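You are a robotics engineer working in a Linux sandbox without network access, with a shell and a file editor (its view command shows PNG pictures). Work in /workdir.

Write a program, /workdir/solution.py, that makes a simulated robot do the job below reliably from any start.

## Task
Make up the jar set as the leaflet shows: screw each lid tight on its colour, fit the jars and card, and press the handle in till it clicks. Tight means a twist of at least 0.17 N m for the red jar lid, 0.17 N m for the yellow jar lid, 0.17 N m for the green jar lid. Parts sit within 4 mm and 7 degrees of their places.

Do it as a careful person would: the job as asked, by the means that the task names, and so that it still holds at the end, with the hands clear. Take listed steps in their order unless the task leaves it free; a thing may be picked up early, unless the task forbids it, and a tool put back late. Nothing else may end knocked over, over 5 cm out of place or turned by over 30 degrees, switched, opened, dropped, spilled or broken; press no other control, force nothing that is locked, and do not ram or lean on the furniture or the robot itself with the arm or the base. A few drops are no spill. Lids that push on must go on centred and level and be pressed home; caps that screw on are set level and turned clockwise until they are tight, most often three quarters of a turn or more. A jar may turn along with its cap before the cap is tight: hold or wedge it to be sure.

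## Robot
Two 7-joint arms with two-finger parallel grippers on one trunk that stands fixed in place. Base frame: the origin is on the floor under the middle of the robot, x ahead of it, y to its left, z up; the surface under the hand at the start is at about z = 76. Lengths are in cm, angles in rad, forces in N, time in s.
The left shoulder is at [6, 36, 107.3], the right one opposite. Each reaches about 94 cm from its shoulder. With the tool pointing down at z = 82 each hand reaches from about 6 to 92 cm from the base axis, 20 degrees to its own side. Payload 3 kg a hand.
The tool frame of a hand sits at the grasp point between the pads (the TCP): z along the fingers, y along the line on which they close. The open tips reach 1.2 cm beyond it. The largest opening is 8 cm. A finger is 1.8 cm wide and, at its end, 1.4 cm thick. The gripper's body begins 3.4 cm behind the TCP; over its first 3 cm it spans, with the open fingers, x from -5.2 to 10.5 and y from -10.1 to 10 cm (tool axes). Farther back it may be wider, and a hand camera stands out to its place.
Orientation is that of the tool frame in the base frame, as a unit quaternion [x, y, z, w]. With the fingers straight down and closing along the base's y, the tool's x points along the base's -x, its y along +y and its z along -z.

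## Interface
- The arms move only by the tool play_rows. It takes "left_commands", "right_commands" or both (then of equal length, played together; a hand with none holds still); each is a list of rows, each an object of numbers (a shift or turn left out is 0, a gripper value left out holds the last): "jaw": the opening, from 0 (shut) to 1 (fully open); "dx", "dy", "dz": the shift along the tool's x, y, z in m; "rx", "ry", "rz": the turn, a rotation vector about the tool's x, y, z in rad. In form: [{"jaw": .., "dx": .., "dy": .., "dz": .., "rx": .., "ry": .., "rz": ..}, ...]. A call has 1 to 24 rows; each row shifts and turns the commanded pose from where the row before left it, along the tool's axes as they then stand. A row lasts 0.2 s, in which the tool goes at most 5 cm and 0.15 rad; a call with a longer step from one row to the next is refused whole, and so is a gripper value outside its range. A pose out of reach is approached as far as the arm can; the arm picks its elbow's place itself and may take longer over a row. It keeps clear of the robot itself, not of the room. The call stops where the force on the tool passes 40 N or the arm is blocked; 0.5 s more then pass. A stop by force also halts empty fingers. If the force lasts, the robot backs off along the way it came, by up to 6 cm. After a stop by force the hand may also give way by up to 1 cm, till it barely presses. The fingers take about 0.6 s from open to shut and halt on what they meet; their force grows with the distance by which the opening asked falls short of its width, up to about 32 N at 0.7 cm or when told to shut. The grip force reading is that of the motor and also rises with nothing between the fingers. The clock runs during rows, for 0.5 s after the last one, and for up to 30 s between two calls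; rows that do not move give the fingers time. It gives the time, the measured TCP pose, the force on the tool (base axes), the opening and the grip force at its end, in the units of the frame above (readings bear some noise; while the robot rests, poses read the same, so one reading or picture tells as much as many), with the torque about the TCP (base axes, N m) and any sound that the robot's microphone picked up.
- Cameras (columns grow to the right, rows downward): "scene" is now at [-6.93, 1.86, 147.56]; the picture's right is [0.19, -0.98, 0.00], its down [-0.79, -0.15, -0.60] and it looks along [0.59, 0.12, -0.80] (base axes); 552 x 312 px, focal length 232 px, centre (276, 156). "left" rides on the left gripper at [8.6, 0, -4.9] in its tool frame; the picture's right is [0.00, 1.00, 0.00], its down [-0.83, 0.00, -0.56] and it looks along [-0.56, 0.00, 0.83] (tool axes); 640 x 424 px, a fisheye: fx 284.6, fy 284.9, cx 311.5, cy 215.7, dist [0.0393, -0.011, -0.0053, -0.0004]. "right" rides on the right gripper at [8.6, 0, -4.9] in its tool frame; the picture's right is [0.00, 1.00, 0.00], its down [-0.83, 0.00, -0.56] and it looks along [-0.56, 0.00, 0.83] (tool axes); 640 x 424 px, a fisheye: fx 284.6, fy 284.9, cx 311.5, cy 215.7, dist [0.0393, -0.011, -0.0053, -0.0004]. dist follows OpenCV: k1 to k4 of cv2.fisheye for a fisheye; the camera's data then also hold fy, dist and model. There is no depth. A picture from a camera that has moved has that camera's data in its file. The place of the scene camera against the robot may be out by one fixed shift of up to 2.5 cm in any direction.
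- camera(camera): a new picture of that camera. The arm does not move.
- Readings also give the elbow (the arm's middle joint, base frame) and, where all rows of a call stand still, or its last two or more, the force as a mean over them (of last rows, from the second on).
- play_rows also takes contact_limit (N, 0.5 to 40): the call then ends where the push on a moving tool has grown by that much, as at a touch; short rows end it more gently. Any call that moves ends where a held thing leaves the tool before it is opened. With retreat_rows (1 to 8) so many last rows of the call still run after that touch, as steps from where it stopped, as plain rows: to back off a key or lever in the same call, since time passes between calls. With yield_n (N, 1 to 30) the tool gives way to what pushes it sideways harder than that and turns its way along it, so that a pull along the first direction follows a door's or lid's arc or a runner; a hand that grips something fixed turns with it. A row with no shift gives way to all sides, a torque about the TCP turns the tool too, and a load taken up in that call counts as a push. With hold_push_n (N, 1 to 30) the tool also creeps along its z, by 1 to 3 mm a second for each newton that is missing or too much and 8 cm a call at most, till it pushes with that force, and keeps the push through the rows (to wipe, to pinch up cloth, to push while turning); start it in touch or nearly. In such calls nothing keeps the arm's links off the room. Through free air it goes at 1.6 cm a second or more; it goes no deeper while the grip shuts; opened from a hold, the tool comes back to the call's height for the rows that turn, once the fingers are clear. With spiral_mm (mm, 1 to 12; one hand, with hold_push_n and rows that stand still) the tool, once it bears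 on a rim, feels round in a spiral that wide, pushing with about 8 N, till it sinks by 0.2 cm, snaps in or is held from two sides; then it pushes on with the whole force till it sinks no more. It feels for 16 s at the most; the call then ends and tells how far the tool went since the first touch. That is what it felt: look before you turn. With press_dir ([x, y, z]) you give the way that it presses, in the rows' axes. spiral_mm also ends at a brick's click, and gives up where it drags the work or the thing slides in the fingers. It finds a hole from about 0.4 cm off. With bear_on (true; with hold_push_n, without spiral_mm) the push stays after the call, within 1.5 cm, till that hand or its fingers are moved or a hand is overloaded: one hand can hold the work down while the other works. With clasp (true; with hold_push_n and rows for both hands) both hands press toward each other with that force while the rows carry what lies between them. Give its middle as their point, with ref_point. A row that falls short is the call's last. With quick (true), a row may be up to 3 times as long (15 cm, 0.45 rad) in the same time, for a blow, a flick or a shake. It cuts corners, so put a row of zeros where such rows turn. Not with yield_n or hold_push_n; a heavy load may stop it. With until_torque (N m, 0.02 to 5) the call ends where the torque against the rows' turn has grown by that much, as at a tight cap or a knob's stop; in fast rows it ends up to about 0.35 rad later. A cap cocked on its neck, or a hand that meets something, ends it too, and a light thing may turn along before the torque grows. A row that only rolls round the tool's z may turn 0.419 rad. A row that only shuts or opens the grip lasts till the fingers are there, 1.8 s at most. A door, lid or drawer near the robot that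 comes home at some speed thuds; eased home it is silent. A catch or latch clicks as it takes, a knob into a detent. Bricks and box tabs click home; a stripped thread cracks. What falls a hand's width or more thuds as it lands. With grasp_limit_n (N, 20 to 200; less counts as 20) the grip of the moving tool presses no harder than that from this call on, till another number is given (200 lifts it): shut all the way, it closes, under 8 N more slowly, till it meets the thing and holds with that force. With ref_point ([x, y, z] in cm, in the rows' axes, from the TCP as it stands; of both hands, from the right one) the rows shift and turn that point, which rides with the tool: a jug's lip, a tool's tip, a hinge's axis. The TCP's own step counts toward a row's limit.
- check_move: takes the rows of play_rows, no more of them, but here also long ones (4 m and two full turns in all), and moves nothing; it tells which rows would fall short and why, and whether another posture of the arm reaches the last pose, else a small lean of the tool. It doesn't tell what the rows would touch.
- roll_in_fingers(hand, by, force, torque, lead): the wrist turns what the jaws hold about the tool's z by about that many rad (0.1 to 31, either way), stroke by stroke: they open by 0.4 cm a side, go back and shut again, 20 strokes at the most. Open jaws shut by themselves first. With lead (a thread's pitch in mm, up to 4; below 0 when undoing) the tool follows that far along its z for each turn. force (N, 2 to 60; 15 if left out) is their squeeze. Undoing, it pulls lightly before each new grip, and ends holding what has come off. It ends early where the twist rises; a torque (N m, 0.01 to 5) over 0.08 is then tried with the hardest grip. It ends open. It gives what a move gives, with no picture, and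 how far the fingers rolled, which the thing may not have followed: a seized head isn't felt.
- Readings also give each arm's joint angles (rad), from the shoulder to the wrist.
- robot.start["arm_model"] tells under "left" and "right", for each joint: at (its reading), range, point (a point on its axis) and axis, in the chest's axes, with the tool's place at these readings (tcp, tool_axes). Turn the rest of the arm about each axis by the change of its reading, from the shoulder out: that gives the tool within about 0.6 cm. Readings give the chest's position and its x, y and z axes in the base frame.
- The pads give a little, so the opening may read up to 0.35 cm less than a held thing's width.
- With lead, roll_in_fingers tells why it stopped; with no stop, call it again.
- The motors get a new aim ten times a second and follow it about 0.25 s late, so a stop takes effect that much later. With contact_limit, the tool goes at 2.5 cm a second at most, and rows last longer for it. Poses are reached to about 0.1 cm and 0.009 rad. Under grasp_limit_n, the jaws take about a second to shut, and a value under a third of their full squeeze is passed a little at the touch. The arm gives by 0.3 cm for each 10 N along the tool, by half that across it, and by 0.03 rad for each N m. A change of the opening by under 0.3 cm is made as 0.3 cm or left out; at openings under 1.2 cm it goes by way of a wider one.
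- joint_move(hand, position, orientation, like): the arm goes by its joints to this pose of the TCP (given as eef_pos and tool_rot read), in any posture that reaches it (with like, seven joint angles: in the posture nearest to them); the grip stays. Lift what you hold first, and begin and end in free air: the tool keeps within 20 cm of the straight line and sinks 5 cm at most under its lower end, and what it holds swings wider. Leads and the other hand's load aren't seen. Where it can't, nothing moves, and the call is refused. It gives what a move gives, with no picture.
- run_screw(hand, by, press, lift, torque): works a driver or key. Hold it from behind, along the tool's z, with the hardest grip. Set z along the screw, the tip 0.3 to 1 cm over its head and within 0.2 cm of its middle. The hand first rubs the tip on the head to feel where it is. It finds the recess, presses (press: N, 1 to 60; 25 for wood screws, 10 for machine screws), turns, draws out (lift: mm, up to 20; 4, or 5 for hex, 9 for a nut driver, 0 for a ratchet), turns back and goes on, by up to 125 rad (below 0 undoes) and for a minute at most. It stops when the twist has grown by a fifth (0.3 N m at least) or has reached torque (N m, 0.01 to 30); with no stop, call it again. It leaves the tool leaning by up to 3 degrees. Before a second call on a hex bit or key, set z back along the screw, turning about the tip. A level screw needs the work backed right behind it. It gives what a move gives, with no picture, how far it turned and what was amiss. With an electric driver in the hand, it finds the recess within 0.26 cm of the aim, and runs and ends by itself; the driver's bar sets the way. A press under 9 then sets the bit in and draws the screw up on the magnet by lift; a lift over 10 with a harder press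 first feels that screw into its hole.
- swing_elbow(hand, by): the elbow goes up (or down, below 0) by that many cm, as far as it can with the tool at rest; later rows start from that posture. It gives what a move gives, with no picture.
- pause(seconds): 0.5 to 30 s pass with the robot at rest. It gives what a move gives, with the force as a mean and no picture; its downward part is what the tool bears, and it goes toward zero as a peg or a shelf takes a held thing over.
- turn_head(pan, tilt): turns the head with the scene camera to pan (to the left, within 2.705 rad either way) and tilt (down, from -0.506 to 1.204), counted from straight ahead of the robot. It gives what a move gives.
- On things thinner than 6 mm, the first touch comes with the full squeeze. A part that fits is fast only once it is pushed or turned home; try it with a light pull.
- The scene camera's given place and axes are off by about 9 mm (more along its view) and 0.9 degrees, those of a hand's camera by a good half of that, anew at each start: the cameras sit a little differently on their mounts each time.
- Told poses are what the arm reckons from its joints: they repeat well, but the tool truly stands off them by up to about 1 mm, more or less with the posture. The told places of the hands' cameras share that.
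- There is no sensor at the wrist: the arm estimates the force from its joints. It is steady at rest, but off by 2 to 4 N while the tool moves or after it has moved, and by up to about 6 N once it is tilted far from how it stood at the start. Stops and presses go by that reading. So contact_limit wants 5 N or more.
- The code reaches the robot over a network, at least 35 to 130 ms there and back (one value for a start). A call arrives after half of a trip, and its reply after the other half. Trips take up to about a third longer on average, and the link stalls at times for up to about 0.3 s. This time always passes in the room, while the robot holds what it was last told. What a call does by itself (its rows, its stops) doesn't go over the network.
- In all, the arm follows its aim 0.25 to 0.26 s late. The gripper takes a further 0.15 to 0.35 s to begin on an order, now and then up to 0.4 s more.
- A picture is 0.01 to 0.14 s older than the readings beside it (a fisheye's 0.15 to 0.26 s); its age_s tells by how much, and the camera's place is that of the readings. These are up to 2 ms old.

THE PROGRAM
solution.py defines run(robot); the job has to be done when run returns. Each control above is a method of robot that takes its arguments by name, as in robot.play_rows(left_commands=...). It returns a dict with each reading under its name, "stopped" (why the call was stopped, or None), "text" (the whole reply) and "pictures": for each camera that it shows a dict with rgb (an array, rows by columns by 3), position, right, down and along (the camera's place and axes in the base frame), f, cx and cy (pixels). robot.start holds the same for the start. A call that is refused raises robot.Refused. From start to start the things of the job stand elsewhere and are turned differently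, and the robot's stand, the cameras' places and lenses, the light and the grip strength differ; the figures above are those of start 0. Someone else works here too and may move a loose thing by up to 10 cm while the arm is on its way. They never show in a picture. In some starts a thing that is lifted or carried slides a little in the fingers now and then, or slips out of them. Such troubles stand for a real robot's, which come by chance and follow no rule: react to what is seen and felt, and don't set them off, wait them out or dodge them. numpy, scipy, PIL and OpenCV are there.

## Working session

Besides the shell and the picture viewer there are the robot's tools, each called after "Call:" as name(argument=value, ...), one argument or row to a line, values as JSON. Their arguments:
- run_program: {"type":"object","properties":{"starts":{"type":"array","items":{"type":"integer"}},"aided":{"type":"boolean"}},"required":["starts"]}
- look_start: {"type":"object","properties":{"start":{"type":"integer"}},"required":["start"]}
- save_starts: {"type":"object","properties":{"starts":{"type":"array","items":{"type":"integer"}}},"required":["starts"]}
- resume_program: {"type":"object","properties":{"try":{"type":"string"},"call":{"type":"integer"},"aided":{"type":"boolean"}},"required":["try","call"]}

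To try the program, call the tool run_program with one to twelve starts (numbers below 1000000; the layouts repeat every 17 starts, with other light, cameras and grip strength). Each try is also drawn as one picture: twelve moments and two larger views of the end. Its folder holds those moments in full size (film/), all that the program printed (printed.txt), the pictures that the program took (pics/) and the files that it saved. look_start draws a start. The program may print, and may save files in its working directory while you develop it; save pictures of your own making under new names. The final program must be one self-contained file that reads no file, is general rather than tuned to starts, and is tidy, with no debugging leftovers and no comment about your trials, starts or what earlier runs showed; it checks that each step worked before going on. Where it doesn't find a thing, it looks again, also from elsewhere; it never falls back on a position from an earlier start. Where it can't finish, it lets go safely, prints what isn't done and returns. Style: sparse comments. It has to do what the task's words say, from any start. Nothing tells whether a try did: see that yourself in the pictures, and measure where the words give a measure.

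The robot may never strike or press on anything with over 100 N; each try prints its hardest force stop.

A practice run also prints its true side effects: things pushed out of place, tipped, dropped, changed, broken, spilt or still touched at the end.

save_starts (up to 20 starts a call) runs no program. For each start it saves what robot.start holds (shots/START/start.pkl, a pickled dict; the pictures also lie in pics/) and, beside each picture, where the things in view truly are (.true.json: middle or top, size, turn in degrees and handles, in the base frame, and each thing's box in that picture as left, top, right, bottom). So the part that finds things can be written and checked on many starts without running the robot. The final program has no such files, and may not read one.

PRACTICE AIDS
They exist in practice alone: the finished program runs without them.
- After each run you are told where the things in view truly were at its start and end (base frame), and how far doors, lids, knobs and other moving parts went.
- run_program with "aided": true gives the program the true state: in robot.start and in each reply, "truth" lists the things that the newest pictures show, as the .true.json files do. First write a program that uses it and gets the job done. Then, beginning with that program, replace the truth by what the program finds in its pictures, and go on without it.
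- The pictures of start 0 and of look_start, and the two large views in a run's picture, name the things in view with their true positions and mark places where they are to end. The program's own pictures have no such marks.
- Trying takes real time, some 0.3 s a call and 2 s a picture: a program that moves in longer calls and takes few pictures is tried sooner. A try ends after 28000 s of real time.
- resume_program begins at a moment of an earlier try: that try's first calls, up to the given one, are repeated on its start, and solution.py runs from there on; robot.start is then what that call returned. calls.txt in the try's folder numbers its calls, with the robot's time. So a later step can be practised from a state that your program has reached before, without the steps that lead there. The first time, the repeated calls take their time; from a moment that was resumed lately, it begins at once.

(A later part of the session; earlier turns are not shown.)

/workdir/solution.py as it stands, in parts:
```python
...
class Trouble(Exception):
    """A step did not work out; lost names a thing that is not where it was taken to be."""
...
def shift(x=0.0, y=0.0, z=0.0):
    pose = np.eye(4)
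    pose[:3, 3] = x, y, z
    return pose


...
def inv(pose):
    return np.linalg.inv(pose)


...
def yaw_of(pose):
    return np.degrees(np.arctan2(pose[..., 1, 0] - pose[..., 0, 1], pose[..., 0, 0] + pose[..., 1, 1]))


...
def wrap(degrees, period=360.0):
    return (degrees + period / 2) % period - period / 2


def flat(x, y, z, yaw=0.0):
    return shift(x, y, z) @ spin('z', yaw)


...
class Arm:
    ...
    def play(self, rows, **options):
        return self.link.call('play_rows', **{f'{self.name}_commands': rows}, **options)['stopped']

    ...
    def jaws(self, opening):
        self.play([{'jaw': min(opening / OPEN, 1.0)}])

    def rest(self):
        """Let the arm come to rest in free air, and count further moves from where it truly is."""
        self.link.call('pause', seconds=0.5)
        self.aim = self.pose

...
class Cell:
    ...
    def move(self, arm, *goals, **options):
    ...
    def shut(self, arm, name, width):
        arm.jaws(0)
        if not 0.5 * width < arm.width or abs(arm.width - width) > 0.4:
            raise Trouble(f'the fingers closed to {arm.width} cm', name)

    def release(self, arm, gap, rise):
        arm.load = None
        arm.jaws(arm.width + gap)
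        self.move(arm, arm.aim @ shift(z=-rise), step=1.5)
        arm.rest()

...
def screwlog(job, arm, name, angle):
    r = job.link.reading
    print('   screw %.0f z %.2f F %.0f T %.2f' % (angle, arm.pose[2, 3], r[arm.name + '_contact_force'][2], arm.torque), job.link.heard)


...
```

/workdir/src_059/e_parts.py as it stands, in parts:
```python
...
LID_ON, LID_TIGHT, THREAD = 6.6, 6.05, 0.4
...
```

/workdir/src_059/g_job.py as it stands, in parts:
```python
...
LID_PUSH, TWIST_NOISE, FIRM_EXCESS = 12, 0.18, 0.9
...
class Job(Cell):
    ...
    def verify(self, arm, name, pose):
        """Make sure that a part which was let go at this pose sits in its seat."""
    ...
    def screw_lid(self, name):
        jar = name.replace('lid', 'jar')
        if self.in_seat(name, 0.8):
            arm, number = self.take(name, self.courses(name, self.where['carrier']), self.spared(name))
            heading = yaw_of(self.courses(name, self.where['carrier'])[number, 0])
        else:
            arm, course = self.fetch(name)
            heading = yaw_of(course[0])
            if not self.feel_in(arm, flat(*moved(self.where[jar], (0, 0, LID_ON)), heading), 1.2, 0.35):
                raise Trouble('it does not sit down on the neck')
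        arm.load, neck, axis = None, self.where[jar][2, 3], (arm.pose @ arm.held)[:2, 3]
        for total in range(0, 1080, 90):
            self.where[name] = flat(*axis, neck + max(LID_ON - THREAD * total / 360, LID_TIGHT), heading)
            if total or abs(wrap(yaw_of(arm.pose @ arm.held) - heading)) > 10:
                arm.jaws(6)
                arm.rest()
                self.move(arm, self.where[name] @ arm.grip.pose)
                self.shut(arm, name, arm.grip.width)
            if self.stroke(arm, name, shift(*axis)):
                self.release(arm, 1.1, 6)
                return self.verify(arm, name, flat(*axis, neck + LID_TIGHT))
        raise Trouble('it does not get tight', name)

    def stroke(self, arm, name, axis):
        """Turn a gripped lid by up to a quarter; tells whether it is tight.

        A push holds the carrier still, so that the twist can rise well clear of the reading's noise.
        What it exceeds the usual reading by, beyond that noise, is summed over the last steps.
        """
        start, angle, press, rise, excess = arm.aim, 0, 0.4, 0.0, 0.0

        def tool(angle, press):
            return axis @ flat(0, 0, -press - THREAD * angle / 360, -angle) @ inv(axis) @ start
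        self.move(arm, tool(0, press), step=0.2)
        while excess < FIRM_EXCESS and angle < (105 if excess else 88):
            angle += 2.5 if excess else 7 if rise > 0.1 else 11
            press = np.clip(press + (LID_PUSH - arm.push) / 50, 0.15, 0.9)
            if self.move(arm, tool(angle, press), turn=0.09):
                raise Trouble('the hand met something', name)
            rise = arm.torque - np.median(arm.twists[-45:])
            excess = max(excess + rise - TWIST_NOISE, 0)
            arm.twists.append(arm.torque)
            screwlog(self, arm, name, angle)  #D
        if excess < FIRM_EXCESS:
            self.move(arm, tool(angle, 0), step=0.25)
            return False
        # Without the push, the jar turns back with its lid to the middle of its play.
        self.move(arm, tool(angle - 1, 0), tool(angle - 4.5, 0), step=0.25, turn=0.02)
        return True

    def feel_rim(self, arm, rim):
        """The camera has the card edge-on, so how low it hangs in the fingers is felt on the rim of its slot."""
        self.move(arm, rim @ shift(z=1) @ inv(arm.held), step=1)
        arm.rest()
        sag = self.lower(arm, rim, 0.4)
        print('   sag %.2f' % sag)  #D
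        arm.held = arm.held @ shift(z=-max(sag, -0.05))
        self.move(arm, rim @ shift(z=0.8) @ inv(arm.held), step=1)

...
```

```bash
cd /workdir && cat src/f_cell.py; cat src/e_parts.py
```

```text
# ---------------------------------------------------------------- the work cell

SURVEY = {'left': ((-4, 12, 102, 75), (-6, 20, 104, 0), (-4, 32, 101, -85), (-3, 24, 97, -160)),
          'right': ((-4, -4, 102, -60), (-6, -10, 104, 0), (-4, -20, 101, 90), (-3, -10, 97, 165))}
SURVEY_SHIFTS = ((0, 0), (4, 7), (2, -7))
HOLLOW = 0.1
HOPS = ((0, 0), (0, 0.15), (0, -0.15), (0.2, 0), (-0.2, 0), (0.18, 0.18), (-0.18, -0.18), (0.18, -0.18), (-0.18, 0.18))


class Cell:
    """What is known of the table, and the looking and moving that every step needs.

    where holds the pose of each thing that has been found; riders, in the carrier's frame, those that are fitted.
    """

    def __init__(self, robot):
        self.link = Link(robot)
        self.arms = [Arm(self.link, name) for name in ('left', 'right')]
        self.board = rough_board([View(picture, camera_pose(picture)) for picture in robot.start['pictures'].values()])
        self.where, self.riders, self.calibrated = {}, {}, False
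        self.survey_shifts = itertools.cycle(SURVEY_SHIFTS)

    def things(self, *but):
        but = (*but, *self.riders) if 'carrier' in but else but
        return sum((PARTS[name].shape.bulk.at(pose) for name, pose in self.where.items() if name not in but), Solid())

    def obstacles(self, *but):
        return self.things(*but) + BACKDROP.at(self.board)

    def shape(self, name):
        if name == 'carrier' and self.riders:
            return CARRIER.bearing([(PARTS[rider].shape, inside) for rider, inside in self.riders.items()])
        return PARTS[name].shape

    def note(self, name, pose):
        self.where[name] = pose
        if name in self.riders:
            self.riders[name] = inv(self.where['carrier']) @ pose
        elif name == 'carrier':
            self.where.update({rider: pose @ inside for rider, inside in self.riders.items()})

    def seat(self, name):
        return self.where['carrier'] @ PARTS[name].seat

    def in_seat(self, name, rise=0.3, play=0.35, lean=7):
        off = inv(self.seat(name)) @ self.where[name]
        held = any(arm.load == name for arm in self.arms)
        return not held and np.abs(off[:2, 3]).max() < play and -0.3 < off[2, 3] < rise and tilt_of(off) < lean

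    def on_board(self, poses, points, margin=0.0):
        return (np.abs(moved(inv(self.board) @ poses, points)[..., :2]) < BOARD_HALF - margin).all((-1, -2))

    # ------------------------------------------------------------ moving

    def other(self, arm):
        return self.arms[arm is self.arms[0]]

    def move(self, arm, *goals, **options):
        stopped = arm.go(*goals, **options)
        if arm.load:
            self.note(arm.load, arm.pose @ arm.held)
            if arm.width < 0.4 * arm.grip.width or 'left the tool' in (stopped or ''):
                lost, arm.load = arm.load, None
                raise Trouble('it slipped from the fingers', lost)
        return stopped

    def route(self, arm, start, goal):
        """The way over everything from one pose to another."""
        if apart(start, goal) < 1.5 and np.linalg.norm(rotvec(inv(start) @ goal)) < 0.1:
            return [goal]
        body = hand(OPEN) + (PARTS[arm.load].shape.bulk.at(arm.held) if arm.load else Solid())
        others = self.obstacles(arm.load) + CLUTTER.at(self.board)
        for height in np.arange(min(start[2, 3], goal[2, 3], 107), 108):
            ends = [shift(z=max(height - pose[2, 3], 0)) @ pose for pose in (start, goal)]
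            if body.gap(ends + arm.line(*ends, 2.5, 0.2), others).min() > 1.5:
                break
        return [*ends, goal]

    def travel(self, arm, goal, opening=None):
        self.park(self.other(arm))
        for _ in range(2):
            stopped = self.move(arm, *self.route(arm, arm.aim, goal), opening=opening)
            arm.rest()
            if stopped:
                raise Trouble(f'the {arm.name} arm was stopped on its way')
            if apart(arm.pose, goal) < 0.5 and np.linalg.norm(rotvec(inv(arm.pose) @ goal)) < 0.04:
                return
        raise Trouble(f'the {arm.name} arm does not get there')

    def park(self, arm):
        if not arm.parked:
            self.move(arm, *self.route(arm, arm.aim, arm.home))
            arm.rest()
        if arm.wound:
            arm.unwind()
        if not arm.parked:
            raise Trouble(f'the {arm.name} arm does not get out of the way')

    # ------------------------------------------------------------ looking

    def look_from(self, arm, pose):
        self.travel(arm, arm.within_reach(pose))
        return arm.look(self.board)

    def look_round(self, arm, point, headings, height):
        """Pictures of a point from the given headings, past the load if there is one."""
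        poses = [arm.within_reach(flat(*point[:2], height, heading) @ shift(-4, 9 if arm.load else 0) @ DOWN)
                 for heading in headings]
        poses.sort(key=lambda pose: abs(arm.twist(pose) - arm.twist(arm.aim)))
        return [self.look_from(arm, pose) for pose in poses]

    def survey(self):
        """Look over the whole board, from other places each time, and find what is missing."""
        middle = self.board[:2, 3] + next(self.survey_shifts)
        groups = [[self.look_from(arm, flat(*middle + (x, y), z, yaw) @ DOWN) for x, y, z, yaw in SURVEY[arm.name]]
                  for arm in self.arms]
        views = sum(groups, [])
        if not self.calibrated:
            for group in groups:
                seat_by_pads(group)
            self.board = fit(BOARD, rough_board(views), views, reach=1.2, turn=2).pose
            self.calibrate(groups)
            self.calibrated = all([self.find(name, views) for name in ('carrier', 'holder')])
            self.calibrate(groups)
            self.where.clear()
        for name in PARTS:
            if name not in self.where:
                self.find(name, views)
        check(self, 'found', *self.where)  #D
        return views

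    def calibrate(self, groups):
        views = sum(groups, [])
        level = [(PARTS[name].shape, pose) for name, pose in self.where.items() if tilt_of(pose) < 1]
        for arm, seat in zip(self.arms, calibrate(groups, [(BOARD, self.board), *level])):
            arm.seat = seat
        self.board = fit(BOARD, self.board, views, reach=0.4, turn=1).pose
        for view in views:
            view.balance(self.board)

    def match(self, name, views, start, free=PLANAR, wide=True):
        """Fit a thing right at a pose or, where that does clearly better, a little off it."""
        shape, others = self.shape(name), self.things(name)
        seen, starts = fit(shape, start, views, free, 0.12, 0.6, others), [start] * wide
        if wide and name == 'carrier':
            step, _ = climb(lambda steps: likeness(shape, about(start, shape.middle, steps), views),
                            (0.7, 0.7, 0, 0, 0, 0.12))
            starts.append(about(start, shape.middle, step))
        seen = max([seen] + [fit(shape, pose, views, free, 0.6, 6, others) for pose in starts],
                   key=lambda other: other.count * 1.1 + 1 if other is seen else other.count)
        seen.looks = likeness(shape, seen.pose[None], views, others)[0]
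        check(self, 'confirm', name, seen=seen, start=start)  #D
        return seen

    def seat_matches(self, name, views):
        """Fits for a part in its seat, or not quite down in it."""
        if PARTS[name].seat is None or 'carrier' not in self.where:
            return []
        offs = [np.eye(4)] + [shift(z=0.6) @ spin('y', angle) for angle in ((0, -12, 12) if name == 'card' else (0,))]
        return [self.match(name, views, self.seat(name) @ off, LEANING) for off in offs]

    def stand_matches(self, name, views):
        """The fit for a part in its stand, with its front to the robot."""
        if STANDS.get(name) not in self.where:
            return []
        poses = self.where[STANDS[name]] @ shift(z=GROOVE_FLOOR) @ attitudes(360, 180)
        return [self.match(name, views, poses[poses[:, 0, 1].argmax()])]

    def loose_matches(self, name, views, near):
        spots = moved(self.board, grid(np.arange(-22, 16), np.arange(-44, 55), (0,)))
        spots[:, 2] = ground(self.board, spots)
        if near is not None:
            spots = spots[np.linalg.norm(spots[:, :2] - near[:2, 3], axis=1) < (30 if name == 'handle' else 20)]
        if name == 'card':
            spots = spots[self.on_board(np.eye(4), spots[:, None], -2)]
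        if name in WOODEN:
            wood = self.things(name, *(other for other in PARTS if other not in WOODEN))
            views = [view.without(Solid(wood.frames, wood.halves + 0.3)) for view in views]
        shape = self.shape(name)
        guesses = [resting_poses(shape, views, spots, rests) for rests in PARTS[name].rests]
        if name == 'handle':
            guesses.append(handle_poses(views, spots, self.obstacles(name)))
        fits = [find(shape, views, poses, self.things(name)) for poses in guesses]
        # The cloth's blue pattern can pass for the whale, so a loose card has to match well.
        return [seen for seen in fits if seen and (name != 'card' or seen.merit() > 0.35)]

    def accept(self, name, views, likely, others=()):
        """Note the best of the fits, favouring the likely ones; tells whether any is sure."""
        seen = max((seen for seen in (*likely, *others) if seen.sure()), default=None,
                   key=lambda seen: seen.merit() * (1.2 if seen in likely else 1))
        if seen:
            self.note(name, seen.pose @ FLIP if self.misread(name, seen.pose, views) else seen.pose)
        return bool(seen)

    def find(self, name, views, near=None):
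        """Look for a thing anywhere in the views, or near a pose."""
        if name in STANDS and near is not None:
            self.find(STANDS[name], views, near)
        return self.accept(name, views, self.stand_matches(name, views),
                           self.seat_matches(name, views) + self.loose_matches(name, views, near))

    def misread(self, name, pose, views):
        return name.endswith('jar') and tilt_of(pose) > 45 and wrong_way_up(pose, views)

    def confirm(self, name, views, free=PLANAR, wide=True):
        """Refit a thing near its known place; tells whether it is there, or None if the views don't show."""
        seen = self.match(name, views, self.where[name], free, wide)
        if seen.sure() and not self.misread(name, seen.pose, views):
            self.note(name, seen.pose)
            return True
        hidden = seen.visible < max(12, len(self.shape(name).edges) / 16)
        return None if hidden or seen.share > 0.8 else False

    def refit_riders(self, views):
        """See where the fitted parts stand within the play of their seats."""
        for name in self.riders:
            start = self.where[name].copy()
            start[:3, 3] = self.seat(name)[:3, 3]
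            seen = fit(PARTS[name].shape, start, views, PLANAR, 0.14, 2.5, self.things(name))
            check(self, 'refit', name, seen=seen, start=self.where[name])  #D
            if seen.count >= 9 and seen.share > 0.45 and apart(seen.pose, start) < 0.3:
                self.note(name, seen.pose)

    def search(self, name):
        """Find a thing again that is not where it was; gives the pictures."""
        near = self.where.get(name)
        if near is not None:
            arm = min(self.arms, key=lambda arm: (not arm.load, np.linalg.norm(near[:3, 3] - arm.shoulder)))
            height = 106 if 'handle' in (name, arm.load) else 99
            views = self.look_round(arm, near[:3, 3], arm.easy_heading(near) + np.array([-110, 0, 110]), height)
            if self.find(name, views, near):
                check(self, 'refound', name)  #D
                return views
            if arm.load:
                raise Trouble(f'the {name} is not in sight')
            del self.where[name]
        views = self.survey()
        if name not in self.where:
            raise Trouble(f'the {name} is not to be seen')
        return views

    def check_load(self, arm, view):
        """See how the load sits in the fingers; it may have slid down or tipped in them."""
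        if arm.grip.free is None:
            return
        shape, before = PARTS[arm.load].shape, view.tool @ arm.held
        starts = np.array([shift(z=-drop) @ before for drop in np.arange(0, 3.8, 0.25)])
        fits = [fit(shape, start, [view], arm.grip.free, 0.5, 4, axes=view.tool)
                for start in (before, starts[likeness(shape, starts, [view]).argmax()])]
        seen = fits[fits[1].count > 1.1 * fits[0].count + 1 and fits[1].share > fits[0].share]
        check(self, 'load', arm.load, seen=seen, start=before)  #D
        if seen.count >= 8 and seen.share > 0.5:
            ways = moved(seen.pose, shape.edges[:, 0]) - moved(before, shape.edges[:, 0])
            drop = ways.mean(0) * (0, 0, 1)
            if np.abs(ways - drop).max() > 0.2:
                arm.held = inv(view.tool) @ seen.pose
            elif abs(drop[2]) > 0.15:
                arm.held = inv(view.tool) @ shift(*drop) @ before
            self.note(arm.load, arm.pose @ arm.held)

    # ------------------------------------------------------------ taking and putting

    def cramp(self, poses, opening, others):
        """How tight the room is for a hand at the poses; infinite where it doesn't fit."""
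        body, each = hand(opening), poses.reshape(-1, 4, 4)
        gap = body.gap(each, others)
        fits = (gap > 0.15) & (body.gap(each, FLOORS.at(self.board)) > 0.15) & (tilt_of(each @ DOWN) < 62)
        return np.where(fits, 5 * ramp(-gap, -2, 0) ** 2, np.inf).reshape(poses.shape[:-2])

    def easiest(self, paths, opening, others, extra=0.0):
        """Of several paths for a tool, the one that comes easiest to either arm: its cost, the arm and its number."""
        room = self.cramp(paths, opening, others)
        costs = np.array([(arm.strain(paths) + room).max(1) + extra + 0.3 * arm.parked for arm in self.arms])
        index, number = np.unravel_index(costs.argmin(), costs.shape)
        return costs.min(), self.arms[index], number

    def ways(self, name, courses, but=(), grips=None):
        """The ways to take a thing and put it through one of the courses of poses, best first.

        Their costs count from the easiest way of taking it at all.
        """
        part, found, least = PARTS[name], [], np.inf
        starts = self.where[name] @ part.turns
        around, ahead = self.obstacles(name), self.obstacles(name, *but)
        for grip in grips or part.grips:
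            takes = (starts @ grip.pose)[:, None] @ np.array([np.eye(4), shift(z=-part.standoff)])
            puts = courses @ grip.pose
            rooms = self.cramp(takes, grip.opening, around).max(1), self.cramp(puts, grip.width + 0.8, ahead).max(1)
            for arm in self.arms:
                taking = rooms[0] + arm.strain(takes).max(1) + grip.cost
                least = min(least, taking.min())
                cost = taking[:, None] + rooms[1] + arm.strain(puts).max(1) + 0.3 * arm.parked
                cost += np.abs(arm.twist(takes[:, :1]) - arm.twist(puts[:, 0])) / 200
                found += [(cost[i, j], arm, grip, starts[i], j) for i, j in np.argwhere(np.isfinite(cost))]
        return sorted(((cost - least, *way) for cost, *way in found), key=lambda way: way[0])

    def take(self, name, courses, but=(), grips=None):
        """Pick up a thing so that it can go through one of the courses; gives the arm and the course's number."""
        ways = self.ways(name, courses, but, grips)
        for _, arm, grip, start, number in ways[:4] + [way for way in ways[4:] if way[1] is not ways[0][1]][:3]:
            above = start @ grip.pose @ shift(z=-PARTS[name].standoff)
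            self.park(self.other(arm))
            if arm.wound:
                self.park(arm)
            if arm.can_pass([above, start @ grip.pose, above, *courses[number] @ grip.pose]):
                break
            print('   cannot pass', arm.name, _)  #D
        else:
            raise Trouble(f'no way to take the {name} to its place')
        print('   way', name, arm.name, '%.1f' % _, 'grip', list(grips or PARTS[name].grips).index(grip), 'twist %.0f %.0f' % (arm.twist(above), arm.twist(courses[number][0] @ grip.pose)))  #D
        self.where[name], views = start, []
        if name in STANDS and tilt_of(start) < 45:
            sides = yaw_of(start) + np.array([-90, 90])
            side = sides[np.abs(wrap(sides - arm.easy_heading(start))).argmin()]
            views = self.look_round(arm, moved(flat(*start[:3, 3], side), (-5, 0, 0)), [side], max(above[2, 3] + 4, 92))
        view = self.grasp(arm, name, grip, views)
        print('   hollow %.3f' % hollowness(self.where[name], view)) if name.endswith('lid') else 0  #D
        if grip in LID_GRIPS and hollowness(self.where[name], view) > HOLLOW:
            self.turn_over(arm)
            raise Trouble('it was upside down')
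        return arm, number

    def grasp(self, arm, name, grip, views=()):
        """Come down on a thing that is still there and shut the fingers on it; gives the last picture of it."""
        back = shift(z=-PARTS[name].standoff)
        self.travel(arm, self.where[name] @ grip.pose @ back, grip.opening)
        view = arm.look(self.board)
        if not self.confirm(name, [*views, view]):
            raise Trouble(f'the {name} is not where it was seen', name)
        tool = self.where[name] @ grip.pose
        self.move(arm, tool @ back, tool @ shift(z=-4), step=2)
        if self.move(arm, tool, step=1, contact_limit=9):
            raise Trouble('the fingers met something', name)
        self.shut(arm, name, grip.width)
        arm.load, arm.grip = name, grip
        arm.held = shift(*(inv(arm.pose) @ tool)[:3, 3] * (1, 0, 1)) @ inv(grip.pose)
        return view

    def shut(self, arm, name, width):
        arm.jaws(0)
        if not 0.5 * width < arm.width or abs(arm.width - width) > 0.4:
            raise Trouble(f'the fingers closed to {arm.width} cm', name)

    def release(self, arm, gap, rise):
        arm.load = None
        arm.jaws(arm.width + gap)
        self.move(arm, arm.aim @ shift(z=-rise), step=1.5)
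        arm.rest()

    def lower(self, arm, place, beyond=0.8, limit=7):
        """Bring the load down to its place; gives the height above it at which it was stopped."""
        self.move(arm, place @ shift(z=-beyond) @ inv(arm.held), step=0.2, contact_limit=limit)
        return (inv(place) @ arm.pose @ arm.held)[2, 3]

    def feel_in(self, arm, place, lift, slack, hops=HOPS):
        """Lower the load into an opening, trying a little to the side each time it lands on the rim."""
        for hop in hops:
            self.move(arm, place @ shift(*hop, lift) @ inv(arm.held), step=1)
            arm.rest()
            short = self.lower(arm, place @ shift(*hop))
            print('   short %.2f' % short, hop, self.link.heard)  #D
            if short > slack and arm.grip.free:
                self.check_load(arm, arm.look(self.board))
                short = (inv(place) @ self.where[arm.load])[2, 3]
            if -0.6 < short < slack:
                return True
            self.move(arm, shift(*max(lift - short, 0.5) * place[:3, 2]) @ arm.aim, step=1)
            if short < 0:
                break
        return False

    def free_places(self, name, attitude=np.eye(4), avoid=Solid()):
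        """Poses on the board with room round them, near the thing and well in from the edges."""
        spots = moved(self.board, grid(np.arange(-10, 8.1, 3), np.arange(-24, 33, 3), (0,)))
        places = np.concatenate([shift(*spot) @ attitudes(360, 30, attitude) for spot in spots])
        shape = PARTS[name].shape
        places = places[self.on_board(places, shape.edges[:, 0], 1)]
        room = shape.bulk.gap(places, self.obstacles(name) + avoid)
        if room.max() < 1.5:
            raise Trouble(f'there is no free place for the {name}')
        cost = apart(places, self.where[name]) + 10 * np.maximum(5 - room, 0)
        cost += 2 * np.maximum(np.abs(places[:, 0, 3] - self.board[0, 3]) - 4, 0)
        return places[room >= 1.5][np.argsort(cost[room >= 1.5])[:120]]

    def set_down(self, arm, place, stand=None):
        name = arm.load
        self.travel(arm, shift(z=2.5) @ place @ inv(arm.held))
        view = arm.look(self.board)
        self.check_load(arm, view)
        if stand:
            inside = inv(self.where[stand]) @ place
            self.confirm(stand, [view])
            place = self.where[stand] @ inside
        if not (stand and self.feel_in(arm, place, 2.5, 0.8)):
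            self.move(arm, shift(z=2.5) @ place @ inv(arm.held), step=1)
            arm.rest()
            self.move(arm, shift(z=-4.5) @ arm.aim, step=0.2, contact_limit=7)
        self.release(arm, 1.2, 5)
        self.where[name] = place

    def stow(self, arm):
        """Put the load down safely: in its stand, or on a free place of the board."""
        name = arm.load
        stand = STANDS[name] if STANDS.get(name) in self.where and arm.grip not in POST_GRIPS else None
        places = self.where[stand] @ shift(z=GROOVE_FLOOR) @ attitudes(360, 180) if stand else self.free_places(name)
        tools = places @ inv(arm.held)
        cost = arm.strain(tools) + self.cramp(tools, arm.grip.width + 1.2, self.obstacles(name))
        self.set_down(arm, places[(cost + apart(tools, arm.pose) / 10).argmin()], stand)

    def turn_over(self, giver):
        """Turn a lid over by passing it to the other hand, which comes from the opposite side."""
        name, taker = giver.load, self.other(giver)
        given, taken = (shift(self.board[0, 3] - 4, arm.side * LID_HEIGHT / 2, 102) @ spin('x', -90 * arm.side)
                        @ spin('z', -45) @ DOWN for arm in (giver, taker))
        self.travel(giver, given)
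        self.move(taker, *self.route(taker, taker.aim, taken @ shift(z=-6)), opening=OPEN)
        taker.rest()
        if self.move(taker, taken, step=1, contact_limit=12) or apart(taker.pose, taken) > 0.5:
            self.park(taker)
            raise Trouble('the hands do not meet')
        self.shut(taker, name, giver.grip.width)
        taker.load, taker.grip, taker.held = name, giver.grip, inv(giver.grip.pose)
        self.release(giver, 2, 6)
        self.stow(taker)

    def touch_down(self, arm, name, path, opening):
        """Set the fingertips down at the first pose of the path; gives the path at the height that they found."""
        self.travel(arm, shift(z=1.5) @ path[0], opening)
        if not self.move(arm, shift(z=-0.8) @ path[0], step=0.1, contact_limit=6):
            raise Trouble('the fingers came down on nothing', name)
        return shift(z=arm.pose[2, 3] - path[0][2, 3]) @ path

    def rub(self, arm, name, path, opening):
        """Press the fingertips on a thing at the first pose of the path, and draw it along the rest."""
        path = shift(z=-0.2 - opening / 20) @ self.touch_down(arm, name, path, opening)
        self.move(arm, path[0], step=0.12)
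        print('   pressing', arm.push)  #D
        self.move(arm, *path[1:], step=0.4, turn=0.06)
        print('   rubbed', arm.pose[:3, 3] - path[-1][:3, 3], arm.push)  #D
        self.move(arm, arm.aim @ shift(z=-5), step=1)
        arm.rest()


# ---------------------------------------------------------------- parts

class Grip:
    """A way to hold a part: the tool's pose in the part's frame, and the opening before and while holding.

    free tells along and about which of the tool's axes the hand's camera can see the part shift.
    """

    def __init__(self, point, width, opening, heading=0, lean=0, cost=0.0, free=(0.3, 0, 1, 0, 0.5, 0)):
        self.pose = flat(*point, heading) @ DOWN @ spin('y', lean)
        self.width, self.opening, self.free = width, opening, free
        self.cost = cost + abs(lean) / 10


class Part:
    """A thing on the table.

    rests are the groups of attitudes in which it may be found, turns those that leave it the same,
    and seat is its place in the carrier. After a fall it is taken by one of the righting grips;
    halfway is how it is put down where the hand can't turn it upright at once.
    """

    def __init__(self, shape, rests, turns=attitudes(1, 1), grips=(), seat=None, standoff=7.0,
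                 righting=(), halfway=None):
        self.shape, self.rests, self.turns = shape, rests, turns
        self.grips, self.seat, self.standoff = grips, seat, standoff
        self.righting, self.halfway = righting, halfway


LYING = shift(z=JAR_HALF) @ spin('y', -90) @ shift(z=-JAR_HEIGHT / 2)
JAR_RESTS = [np.concatenate([attitudes(90, 10), attitudes(360, 15, LYING)])]
JAR_RESTS += [np.concatenate([attitudes(360, 15, shift(z=z) @ spin('x', lean) @ shift(z=-JAR_HEIGHT / 2))
                              for lean in leans])
              for z, leans in ((3.7, (20, 70, 110)), (4.8, (20, 40, 60)), (5.8, (15, 75, 95)))]
FLIP = shift(z=LABEL_MIDDLE) @ spin('x', 180) @ shift(z=-LABEL_MIDDLE)
LID_RESTS = [attitudes(1, 1), np.concatenate([attitudes(360, 20, shift(z=z) @ spin('x', lean) @ shift(z=-0.8))
                                              for z, lean in ((2.0, 30), (2.5, 60), (2.5, 90))])]
LID_TILTED = shift(z=2.35) @ spin('y', -45) @ shift(z=-0.8)
HANDLE_FLAT = shift(z=0.9) @ spin('x', -90) @ shift(z=-HANDLE_HEIGHT / 2)
FACE_UP = spin('x', -90) @ shift(z=-CARD_HEIGHT / 2)
CARD_RESTS = [attitudes(360, 15, shift(z=z) @ FACE_UP) for z in (0.1, 1.8)]
CARD_RESTS += [np.concatenate([attitudes(360, 15, shift(z=z) @ spin('x', lean) @ turn @ FACE_UP)
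                               for turn in attitudes(360, 90)])
               for z, lean in ((0.1, 19), (1.2, 26), (2.0, 52), (2.5, 82))]

JAR_GRIPS = [Grip((0, 0, 5), 5.05, 7.4, lean=lean) for lean in (0, -15, 15, -30, 30, -45, 45, 55)]
NECK_GRIPS = [Grip((0, 0, 7.15), 4.3, 6.4, heading, lean, 4, (0.3, 0, 1, 0, 0.5, 1))
              for heading in range(0, 90, 15) for lean in (0, -15)]
SIDE_GRIPS = [Grip((1.6 * side, 0, z), 5.05, 7.4, lean=lean * side, cost=0.5 - max(lean - 50, 0) / 10)
              for side in (-1, 1) for z, lean in ((5, 42), (5, 55), (4.2, 72), (4.2, 90), (4.2, 108))]
LID_GRIPS = [Grip((0, 0, LID_HEIGHT), 4.95, 7.2)]
RIM_GRIPS = [Grip((0, 0, 0.8), 4.95, 7.2, lean=lean, free=None) for lean in (45, 60, 75, 90)]
CARD_GRIPS = [Grip((x, 0, 4.7), 0.2, 2.4, heading, lean, abs(x) / 2, None)
              for x in (0, -1.6, 1.6) for heading in (0, 180) for lean in (0, -12, 12, 24)]
BAR_GRIPS = [Grip((0, 0, 12.2), 1.75, 4.6, 0, lean, cost, (0, 0, 1, 0, 0.5, 0))
             for lean, cost in ((0, 0), (-7, 0.4), (12, 0))]
POST_GRIPS = [Grip((x, -0.85, z), 0.78, 3.2, 90 * side, -lean * side, -lean / 10, None)
              for x in (-11.05, 11.05) for z in (8.2, 5.5) for side in (-1, 1) for lean in (35, 47, 58, 75, 90, 110)]
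POST_GRIPS = [grip for grip in POST_GRIPS if hand(grip.opening).gap(grip.pose, HANDLE.bulk) > 0.1]
WALL_GRIPS = [Grip((x, 0, 2.4), 1.05, 3.5, heading) for x in (-PITCH / 2, PITCH / 2) for heading in (-90, 90)]
LID_ON, LID_TIGHT, THREAD = 6.6, 6.05, 0.4

PARTS = {
    'carrier': Part(CARRIER, [attitudes(360, 10)]),
    'holder': Part(HOLDER, [attitudes(180, 10)]),
    'block': Part(BLOCK, [attitudes(180, 15)]),
    'card': Part(CARD, CARD_RESTS, grips=CARD_GRIPS, seat=shift(0, SLOT_Y, FLOOR), standoff=6),
    'handle': Part(HANDLE, [], attitudes(360, 180), BAR_GRIPS, shift(z=FLOOR), 6, POST_GRIPS, HANDLE_FLAT),
}
for index, colour in enumerate(COLOURS):
    pocket = shift((index - 1) * PITCH, 0, FLOOR)
    PARTS[f'{colour} jar'] = Part(JARS[colour], JAR_RESTS, attitudes(360, 90), JAR_GRIPS + NECK_GRIPS, pocket,
                                  7, JAR_GRIPS + SIDE_GRIPS, LYING)
    PARTS[f'{colour} lid'] = Part(LIDS[colour], LID_RESTS, attitudes(360, 15), LID_GRIPS,
                                  pocket @ shift(z=LID_TIGHT), 8, RIM_GRIPS, LID_TILTED)
WOODEN = ('carrier', 'holder', 'block')
STANDS = {'card': 'block', 'handle': 'holder'}

# In the board's frame: what it rests on, the gifts and the leaflet behind it, and the space that loose things may fill.
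FLOORS = BOARD.bulk + boxes((-30, 40, -60, 70, -5, -0.9))
BACKDROP = boxes((16.2, 37, 19, 41, -1, 12.8)) + boxes((0, 8, -31, 22, 0, 30)).at(shift(16.3, 0, -0.9) @ spin('y', 24))
CLUTTER = boxes((-25, 17, -50, 60, 0, JAR_HEIGHT))
```

```bash
cd /workdir && for r in 04 05 06; do python3 dev/brief.py $r 2>/dev/null; done | grep -o "^== .*\|tight@[0-9]* F[0-9]* max-early [0-9.-]* \[[^]]*\]" | awk '/^==/{n=$2;next}{print n, $0}' > /tmp/tight.txt; wc -l /tmp/tight.txt; awk '{split($2,a,"@"); print a[2]}' /tmp/tight.txt | sort -n | uniq -c | awk '{printf "%s:%s ", $2,$1}'; echo; tail -60 /tmp/tight.txt; ls runs/059_start7008 runs/060_start7008 runs/061_start7008; tail -5 runs/059_start7008/calls.txt
```

```text
190 /tmp/tight.txt
450:1 452:1 453:1 454:1 455:3 456:4 457:5 458:14 459:12 460:14 461:29 462:11 463:13 464:20 465:6 466:20 467:4 468:4 469:5 470:6 471:2 472:3 473:1 474:1 475:2 476:2 477:1 479:2 481:1 489:1 
050_start2017 tight@466 F9 max-early 0.10 [0.35 0.34 0.32 0.24 0.33 0.40 0.46]
050_start2018 tight@463 F11 max-early 0.50 [0.50 0.53 0.58 0.52 0.62 0.70 0.92]
050_start2018 tight@466 F8 max-early 0.43 [0.22 0.27 0.36 0.42 0.86 0.97 1.04]
050_start2018 tight@471 F9 max-early 0.45 [0.40 0.27 0.21 0.32 0.41 0.84 0.98]
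050_start2020 tight@460 F12 max-early 0.32 [0.18 0.26 0.21 0.60 0.52 0.79 0.79]
050_start2020 tight@458 F10 max-early 0.25 [0.07 -0.07 0.31 0.45 0.42 0.40 0.99]
050_start2020 tight@463 F10 max-early 0.31 [0.41 0.32 0.38 0.38 0.51 0.81 0.84]
050_start2021 tight@464 F11 max-early 0.14 [0.20 0.33 0.24 0.25 0.62 0.58 0.53]
050_start2021 tight@465 F11 max-early 0.19 [0.03 0.11 0.20 0.50 0.40 0.58 0.91]
050_start2021 tight@460 F12 max-early 0.18 [0.18 0.19 0.33 0.24 0.19 0.74 0.77]
050_start2023 tight@459 F12 max-early 0.34 [0.04 0.15 0.17 0.20 0.51 0.63 0.82]
050_start2023 tight@475 F10 max-early 0.35 [0.50 0.44 0.37 0.57 0.50 0.44 0.74]
050_start2023 tight@476 F11 max-early 0.22 [0.37 0.35 0.66 0.37 0.55 0.75 0.57]
051_start14 tight@461 F12 max-early 0.28 [0.20 0.19 0.34 0.29 0.25 0.65 0.59]
051_start14 tight@450 F10 max-early 0.31 [0.24 0.29 0.29 0.38 0.46 0.48 0.35]
051_start14 tight@462 F11 max-early 0.27 [0.12 0.31 0.38 0.35 0.37 0.57 0.49]
051_start16 tight@460 F11 max-early 0.03 [0.00 -0.05 0.17 0.20 0.11 0.38 0.46]
051_start16 tight@479 F8 max-early 0.05 [0.00 0.04 0.11 0.33 0.44 0.44 0.37]
051_start16 tight@459 F10 max-early 0.11 [-0.03 0.29 0.35 0.33 0.35 0.35 0.71]
052_start2016 tight@457 F11 max-early 0.26 [0.36 0.40 0.33 0.49 0.48 0.49 0.48]
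052_start2016 tight@472 F10 max-early 0.30 [0.35 0.33 0.40 0.25 0.38 0.84 0.99]
052_start2016 tight@460 F12 max-early 0.23 [0.29 0.32 0.36 0.37 0.47 0.70 0.82]
052_start3001 tight@456 F11 max-early 0.11 [0.09 0.29 0.25 0.26 0.30 0.40 0.74]
052_start3001 tight@463 F8 max-early 0.12 [-0.14 -0.03 0.04 0.19 0.40 0.72 0.82]
052_start3001 tight@474 F10 max-early 0.14 [0.26 0.39 0.28 0.30 0.37 0.48 0.47]
052_start3002 tight@462 F10 max-early 0.20 [0.30 0.32 0.30 0.34 0.33 0.75 0.79]
052_start3002 tight@460 F12 max-early 0.10 [0.14 0.11 0.25 0.27 0.19 0.65 0.65]
052_start3002 tight@461 F10 max-early 0.22 [0.32 0.30 0.33 0.29 0.25 0.77 0.88]
052_start3003 tight@460 F11 max-early 0.16 [-0.04 -0.02 -0.01 0.10 0.19 0.81 0.63]
052_start3003 tight@459 F12 max-early 0.16 [0.07 0.36 0.27 0.29 0.44 0.55 0.51]
052_start3003 tight@461 F10 max-early 0.16 [0.07 0.18 0.39 0.27 0.39 0.74 0.74]
052_start3004 tight@458 F10 max-early 0.23 [-0.02 0.02 0.13 0.26 0.43 0.44 0.77]
052_start3004 tight@468 F12 max-early 0.28 [0.12 0.26 0.33 0.23 0.18 0.77 0.86]
052_start3004 tight@454 F12 max-early 0.30 [0.42 0.50 0.35 0.28 0.38 0.45 0.43]
052_start3005 tight@460 F11 max-early 0.17 [0.19 0.18 0.31 0.36 0.41 0.45 0.77]
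052_start3005 tight@462 F11 max-early 0.22 [0.36 0.32 0.29 0.33 0.26 0.47 0.56]
052_start3005 tight@459 F10 max-early 0.18 [-0.04 0.25 0.29 0.31 0.30 0.69 0.48]
052_start3006 tight@458 F11 max-early 0.16 [0.05 0.12 0.17 0.38 0.36 0.30 0.85]
052_start3006 tight@458 F11 max-early 0.13 [0.31 0.18 0.29 0.30 0.35 0.32 0.67]
052_start3006 tight@470 F12 max-early 0.16 [0.02 0.08 0.17 0.16 0.65 0.53 0.59]
052_start3007 tight@481 F11 max-early 0.19 [0.21 0.13 0.36 0.79 0.37 0.61 0.71]
052_start3007 tight@461 F12 max-early 0.16 [0.01 0.12 0.09 0.25 0.42 0.70 0.80]
052_start3007 tight@458 F10 max-early 0.08 [0.07 0.01 0.10 0.35 0.31 0.40 0.73]
052_start3008 tight@462 F12 max-early 0.18 [0.25 0.26 0.38 0.30 0.29 0.57 0.67]
052_start3008 tight@461 F11 max-early 0.21 [0.32 0.32 0.31 0.32 0.35 0.37 0.74]
052_start3008 tight@461 F10 max-early 0.12 [0.03 0.19 0.30 0.46 0.29 0.54 0.77]
052_start3009 tight@463 F11 max-early 0.29 [0.06 0.10 0.23 0.43 0.55 0.46 0.63]
052_start3009 tight@462 F12 max-early 0.26 [0.31 0.33 0.30 0.25 0.17 1.07 0.96]
052_start3009 tight@462 F10 max-early 0.18 [0.38 0.32 0.31 0.20 0.53 0.53 0.63]
052_start3010 tight@466 F12 max-early 0.12 [0.29 0.28 0.25 0.27 0.39 0.48 0.41]
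052_start3010 tight@461 F10 max-early 0.11 [0.07 0.06 0.21 0.20 0.23 0.81 0.61]
052_start3010 tight@458 F12 max-early 0.13 [0.23 0.26 0.35 0.14 0.25 0.32 0.61]
052_start3011 tight@469 F9 max-early 0.31 [0.07 -0.06 0.13 0.17 0.67 0.64 0.57]
052_start3011 tight@457 F13 max-early 0.22 [0.26 0.31 0.36 0.36 0.40 0.37 0.76]
052_start3011 tight@463 F10 max-early 0.21 [0.09 0.06 0.17 0.27 0.58 0.70 0.82]
053_start2016 tight@459 F12 max-early 0.36 [0.29 0.29 0.37 0.55 0.45 0.70 0.96]
054_start2016 tight@455 F13 max-early 0.36 [0.24 0.48 0.28 0.44 0.52 0.48 0.51]
060_start7008 tight@469 F10 max-early 0.17 [0.17 0.15 0.26 0.24 0.28 0.56 0.53]
060_start7008 tight@466 F10 max-early 0.06 [-0.10 -0.02 0.13 0.20 0.47 0.46 0.43]
060_start7008 tight@457 F13 max-early 0.23 [-0.04 0.15 0.34 0.40 0.46 0.37 0.42]
runs/059_start7008:
calls.txt
film
film.png
pics
printed.txt
solution.py

runs/060_start7008:
calls.txt
debug.txt
film
film.png
log.pkl
pics
printed.txt
solution.py

runs/061_start7008:
calls.txt
debug.txt
film
film.png
log.pkl
pics
printed.txt
solution.py
469 652.9 s play_rows
470 653.9 s pause
471 654.0 s camera
472 658.5 s play_rows
473 659.6 s pause
```

```bash
cd /workdir && cat > dev/strokes.py <<'E'
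import sys,glob,re,numpy as np
import matplotlib
E
python3 -c "import matplotlib" 2>&1; for d in runs/060_start7008 runs/061_start7008 runs/051_start14; do echo == $d; grep "screw\| way " $d/debug.txt | awk '{ if ($2=="way") {printf "\n%s %s %s", $3,$4,$5; p=999} else { if ($3+0<p) printf "\n   "; p=$3+0; printf "%s:%s ", $3,$9 } }' | grep -v "jar\|card\|handle"; done; grep -c . runs/059_start7008/calls.txt
```

```text
Traceback (most recent call last):
  File "<string>", line 1, in <module>
    import matplotlib
ModuleNotFoundError: No module named 'matplotlib'
== runs/060_start7008

red lid left
   11:-0.18 22:-0.15 33:-0.14 44:-0.14 55:-0.18 66:-0.15 77:-0.20 88:-0.17 
   11:-0.24 22:-0.31 33:-0.21 44:0.08 46:0.03 49:0.04 52:0.00 54:0.02 56:0.08 59:0.13 62:0.17 64:0.14 66:0.10 69:0.04 72:0.01 82:-0.05 94:-0.07 
   11:-0.03 22:0.01 33:-0.09 44:-0.16 55:-0.06 66:-0.02 77:-0.08 88:-0.01 
   11:-0.11 22:0.07 33:-0.01 44:-0.03 55:-0.15 66:0.02 77:0.09 84:-0.08 95:0.03 
   11:-0.06 22:0.09 29:0.00 40:-0.01 51:0.04 62:-0.02 73:0.03 84:0.17 86:0.15 94:0.26 96:0.24 98:0.28 101:0.56 104:0.53 
yellow lid left
   11:-0.30 22:-0.14 33:-0.09 44:0.01 55:-0.01 66:0.06 77:-0.03 88:0.00 
   11:0.00 22:-0.06 33:-0.02 44:-0.17 55:-0.04 66:-0.07 77:-0.01 88:-0.08 
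   11:-0.09 22:0.06 33:-0.04 44:-0.01 55:-0.06 66:-0.09 77:-0.11 88:-0.13 
   11:-0.03 22:-0.01 33:-0.13 44:-0.06 55:-0.02 66:-0.04 77:-0.08 88:-0.03 
   11:-0.17 22:-0.09 33:-0.09 44:-0.14 55:-0.12 66:0.01 77:-0.10 88:-0.02 
   11:0.13 18:0.20 20:0.47 23:0.46 26:0.43 
green lid left
   11:0.11 18:0.18 20:0.23 23:0.21 26:0.13 28:0.13 30:0.11 33:0.14 36:0.18 38:0.10 40:0.05 52:-0.02 62:0.03 74:0.07 84:0.01 96:0.07 
   11:-0.03 22:-0.23 33:-0.29 44:-0.10 55:-0.08 66:0.02 77:0.09 88:-0.04 
   11:0.13 18:0.12 25:0.02 36:0.04 47:-0.14 58:-0.20 69:-0.05 80:-0.11 91:-0.13 
   11:-0.12 22:-0.10 33:-0.05 44:-0.17 55:-0.08 66:0.07 77:0.01 88:0.00 
   11:-0.21 22:-0.12 33:-0.20 44:0.00 55:0.06 66:-0.04 77:0.15 84:0.34 86:0.40 89:0.46 92:0.37 94:0.42 
== runs/061_start7008
== runs/051_start14

yellow lid left
red lid left
   11:0.06 22:-0.18 33:0.04 44:0.08 55:-0.11 66:0.16 77:-0.08 88:0.02 
   11:-0.15 22:-0.04 33:0.15 40:-0.11 51:0.11 62:0.28 64:0.12 76:0.01 86:-0.08 98:-0.01 
   11:-0.07 22:0.06 33:0.03 44:0.15 51:0.03 62:-0.06 73:0.03 84:0.00 95:0.15 
   11:0.02 22:0.13 33:0.05 44:-0.01 55:-0.13 66:-0.07 77:-0.10 88:0.00 
   11:-0.07 22:-0.04 33:0.01 44:-0.04 55:-0.13 66:0.00 77:0.20 80:0.19 82:0.34 84:0.29 87:0.25 90:0.65 92:0.59 
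yellow lid left
   11:0.15 18:0.14 25:0.03 36:0.17 43:0.17 50:-0.09 61:0.04 72:0.12 83:0.01 94:0.11 
   11:-0.02 22:0.04 33:0.04 44:0.09 55:0.13 66:-0.02 77:0.16 84:0.05 95:-0.02 
   11:0.31 14:0.09 24:-0.03 36:-0.15 46:-0.09 58:-0.01 68:0.16 76:0.06 86:0.04 98:0.06 
   11:-0.05 22:0.01 33:0.01 44:0.05 55:0.03 66:0.05 77:-0.01 88:0.01 
   11:0.11 22:-0.07 33:-0.22 44:0.26 46:0.11 58:0.25 60:0.24 62:0.29 65:0.29 68:0.38 70:0.46 72:0.48 75:0.35 
green lid left
   11:0.26 14:0.27 16:0.11 27:0.03 38:0.17 45:-0.06 56:0.03 67:-0.05 78:0.08 89:0.02 
   11:0.13 22:0.01 33:0.10 44:-0.03 55:0.03 66:0.02 77:0.01 88:-0.07 
   11:0.04 22:0.17 29:0.22 36:-0.07 47:0.07 58:0.19 65:0.11 76:0.02 87:-0.05 98:-0.03 
   11:0.20 18:-0.09 29:-0.07 40:0.10 51:-0.16 62:-0.05 73:0.19 80:0.18 91:0.26 
   11:-0.05 22:0.13 33:0.14 44:0.19 51:0.00 62:0.03 73:0.12 84:0.31 86:0.38 89:0.35 92:0.37 94:0.57 96:0.49 
473
```

```bash
cd /workdir && rm dev/strokes.py && python3 - <<'E'
import re
p='src/g_job.py'; s=open(p).read()
old=s[s.index("        arm.load, neck, axis = None"):s.index("    def feel_rim")]
new='''        arm.load, neck, axis = None, self.where[jar][2, 3], (arm.pose @ arm.held)[:2, 3]
        total, resisted = 0, False
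        while total < 1080:
            self.where[name] = flat(*axis, neck + max(LID_ON - THREAD * total / 360, LID_TIGHT), heading)
            if total or abs(wrap(yaw_of(arm.pose @ arm.held) - heading)) > 10:
                arm.jaws(6)
                arm.rest()
                self.move(arm, self.where[name] @ arm.grip.pose)
                self.shut(arm, name, arm.grip.width)
            angle, firm = self.stroke(arm, name, shift(*axis), resisted)
            total += angle
            # The reading drifts: short of the thread's end, a stop counts only if a fresh grip meets it again.
            if firm and (total > THREAD_TURN or resisted and angle < 40):
                self.release(arm, 1.1, 6)
                return self.verify(arm, name, flat(*axis, neck + LID_TIGHT))
            resisted = firm
        raise Trouble('it does not get tight', name)

    def stroke(self, arm, name, axis, wary):
        """Turn a gripped lid by up to a quarter; gives the angle and whether it came to a firm stop.

        A push holds the carrier still, so that the twist can rise well clear of the reading's noise.
        What it exceeds the usual reading by, beyond that noise, is summed over the last steps.
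        """
        start, angle, press, rise, excess = arm.aim, 0, 0.4, 0.0, 0.0

        def tool(angle, press):
            return axis @ flat(0, 0, -press - THREAD * angle / 360, -angle) @ inv(axis) @ start
        self.move(arm, tool(0, press), step=0.2)
        while excess < FIRM_EXCESS and angle < (105 if excess else 88):
            angle += 2.5 if excess else 7 if rise > 0.1 or wary and angle < 20 else 11
            press = np.clip(press + (LID_PUSH - arm.push) / 50, 0.15, 0.9)
            if self.move(arm, tool(angle, press), turn=0.09):
                raise Trouble('the hand met something', name)
            rise = arm.torque - np.median(arm.twists[-45:])
            excess = max(excess + rise - TWIST_NOISE, 0)
            arm.twists.append(arm.torque)
            screwlog(self, arm, name, angle)  #D
        if excess < FIRM_EXCESS:
            self.move(arm, tool(angle, 0), step=0.25)
        else:
            # Without the push, the jar turns back with its lid to the middle of its play.
            self.move(arm, tool(angle - 1, 0), tool(angle - 4.5, 0), step=0.25, turn=0.02)
        return angle, excess >= FIRM_EXCESS

'''
s=s.replace(old,new); open(p,'w').write(s)
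p='src/e_parts.py'; s=open(p).read()
s=s.replace("LID_ON, LID_TIGHT, THREAD = 6.6, 6.05, 0.4","LID_ON, LID_TIGHT, THREAD, THREAD_TURN = 6.6, 6.05, 0.4, 455"); open(p,'w').write(s)
E
cat exp.sh build.sh; ./build.sh && sed -i 's/^LID_ON, LID_TIGHT, THREAD, THREAD_TURN = 6.6, 6.05, 0.4, 455/LID_ON, LID_TIGHT, THREAD, THREAD_TURN = 6.6, 6.05, 0.4, 1000/' solution.py && grep -n "THREAD_TURN" solution.py
```

```text
#!/bin/bash
cd /workdir; cat src/[a-z]_*.py dev/dbg.py dev/$1.py dev/rec.py > solution.py; python -m py_compile solution.py && wc -l solution.py
#!/bin/bash
cd /workdir
if [ "$1" = final ]; then cat src/[a-z]_*.py | grep -v '#D$' > solution.py; else cat src/[a-z]_*.py dev/dbg.py dev/rec.py > solution.py; fi
python -m py_compile solution.py && wc -l solution.py
1962 solution.py
978:LID_ON, LID_TIGHT, THREAD, THREAD_TURN = 6.6, 6.05, 0.4, 1000
1773:            if firm and (total > THREAD_TURN or resisted and angle < 40):
```

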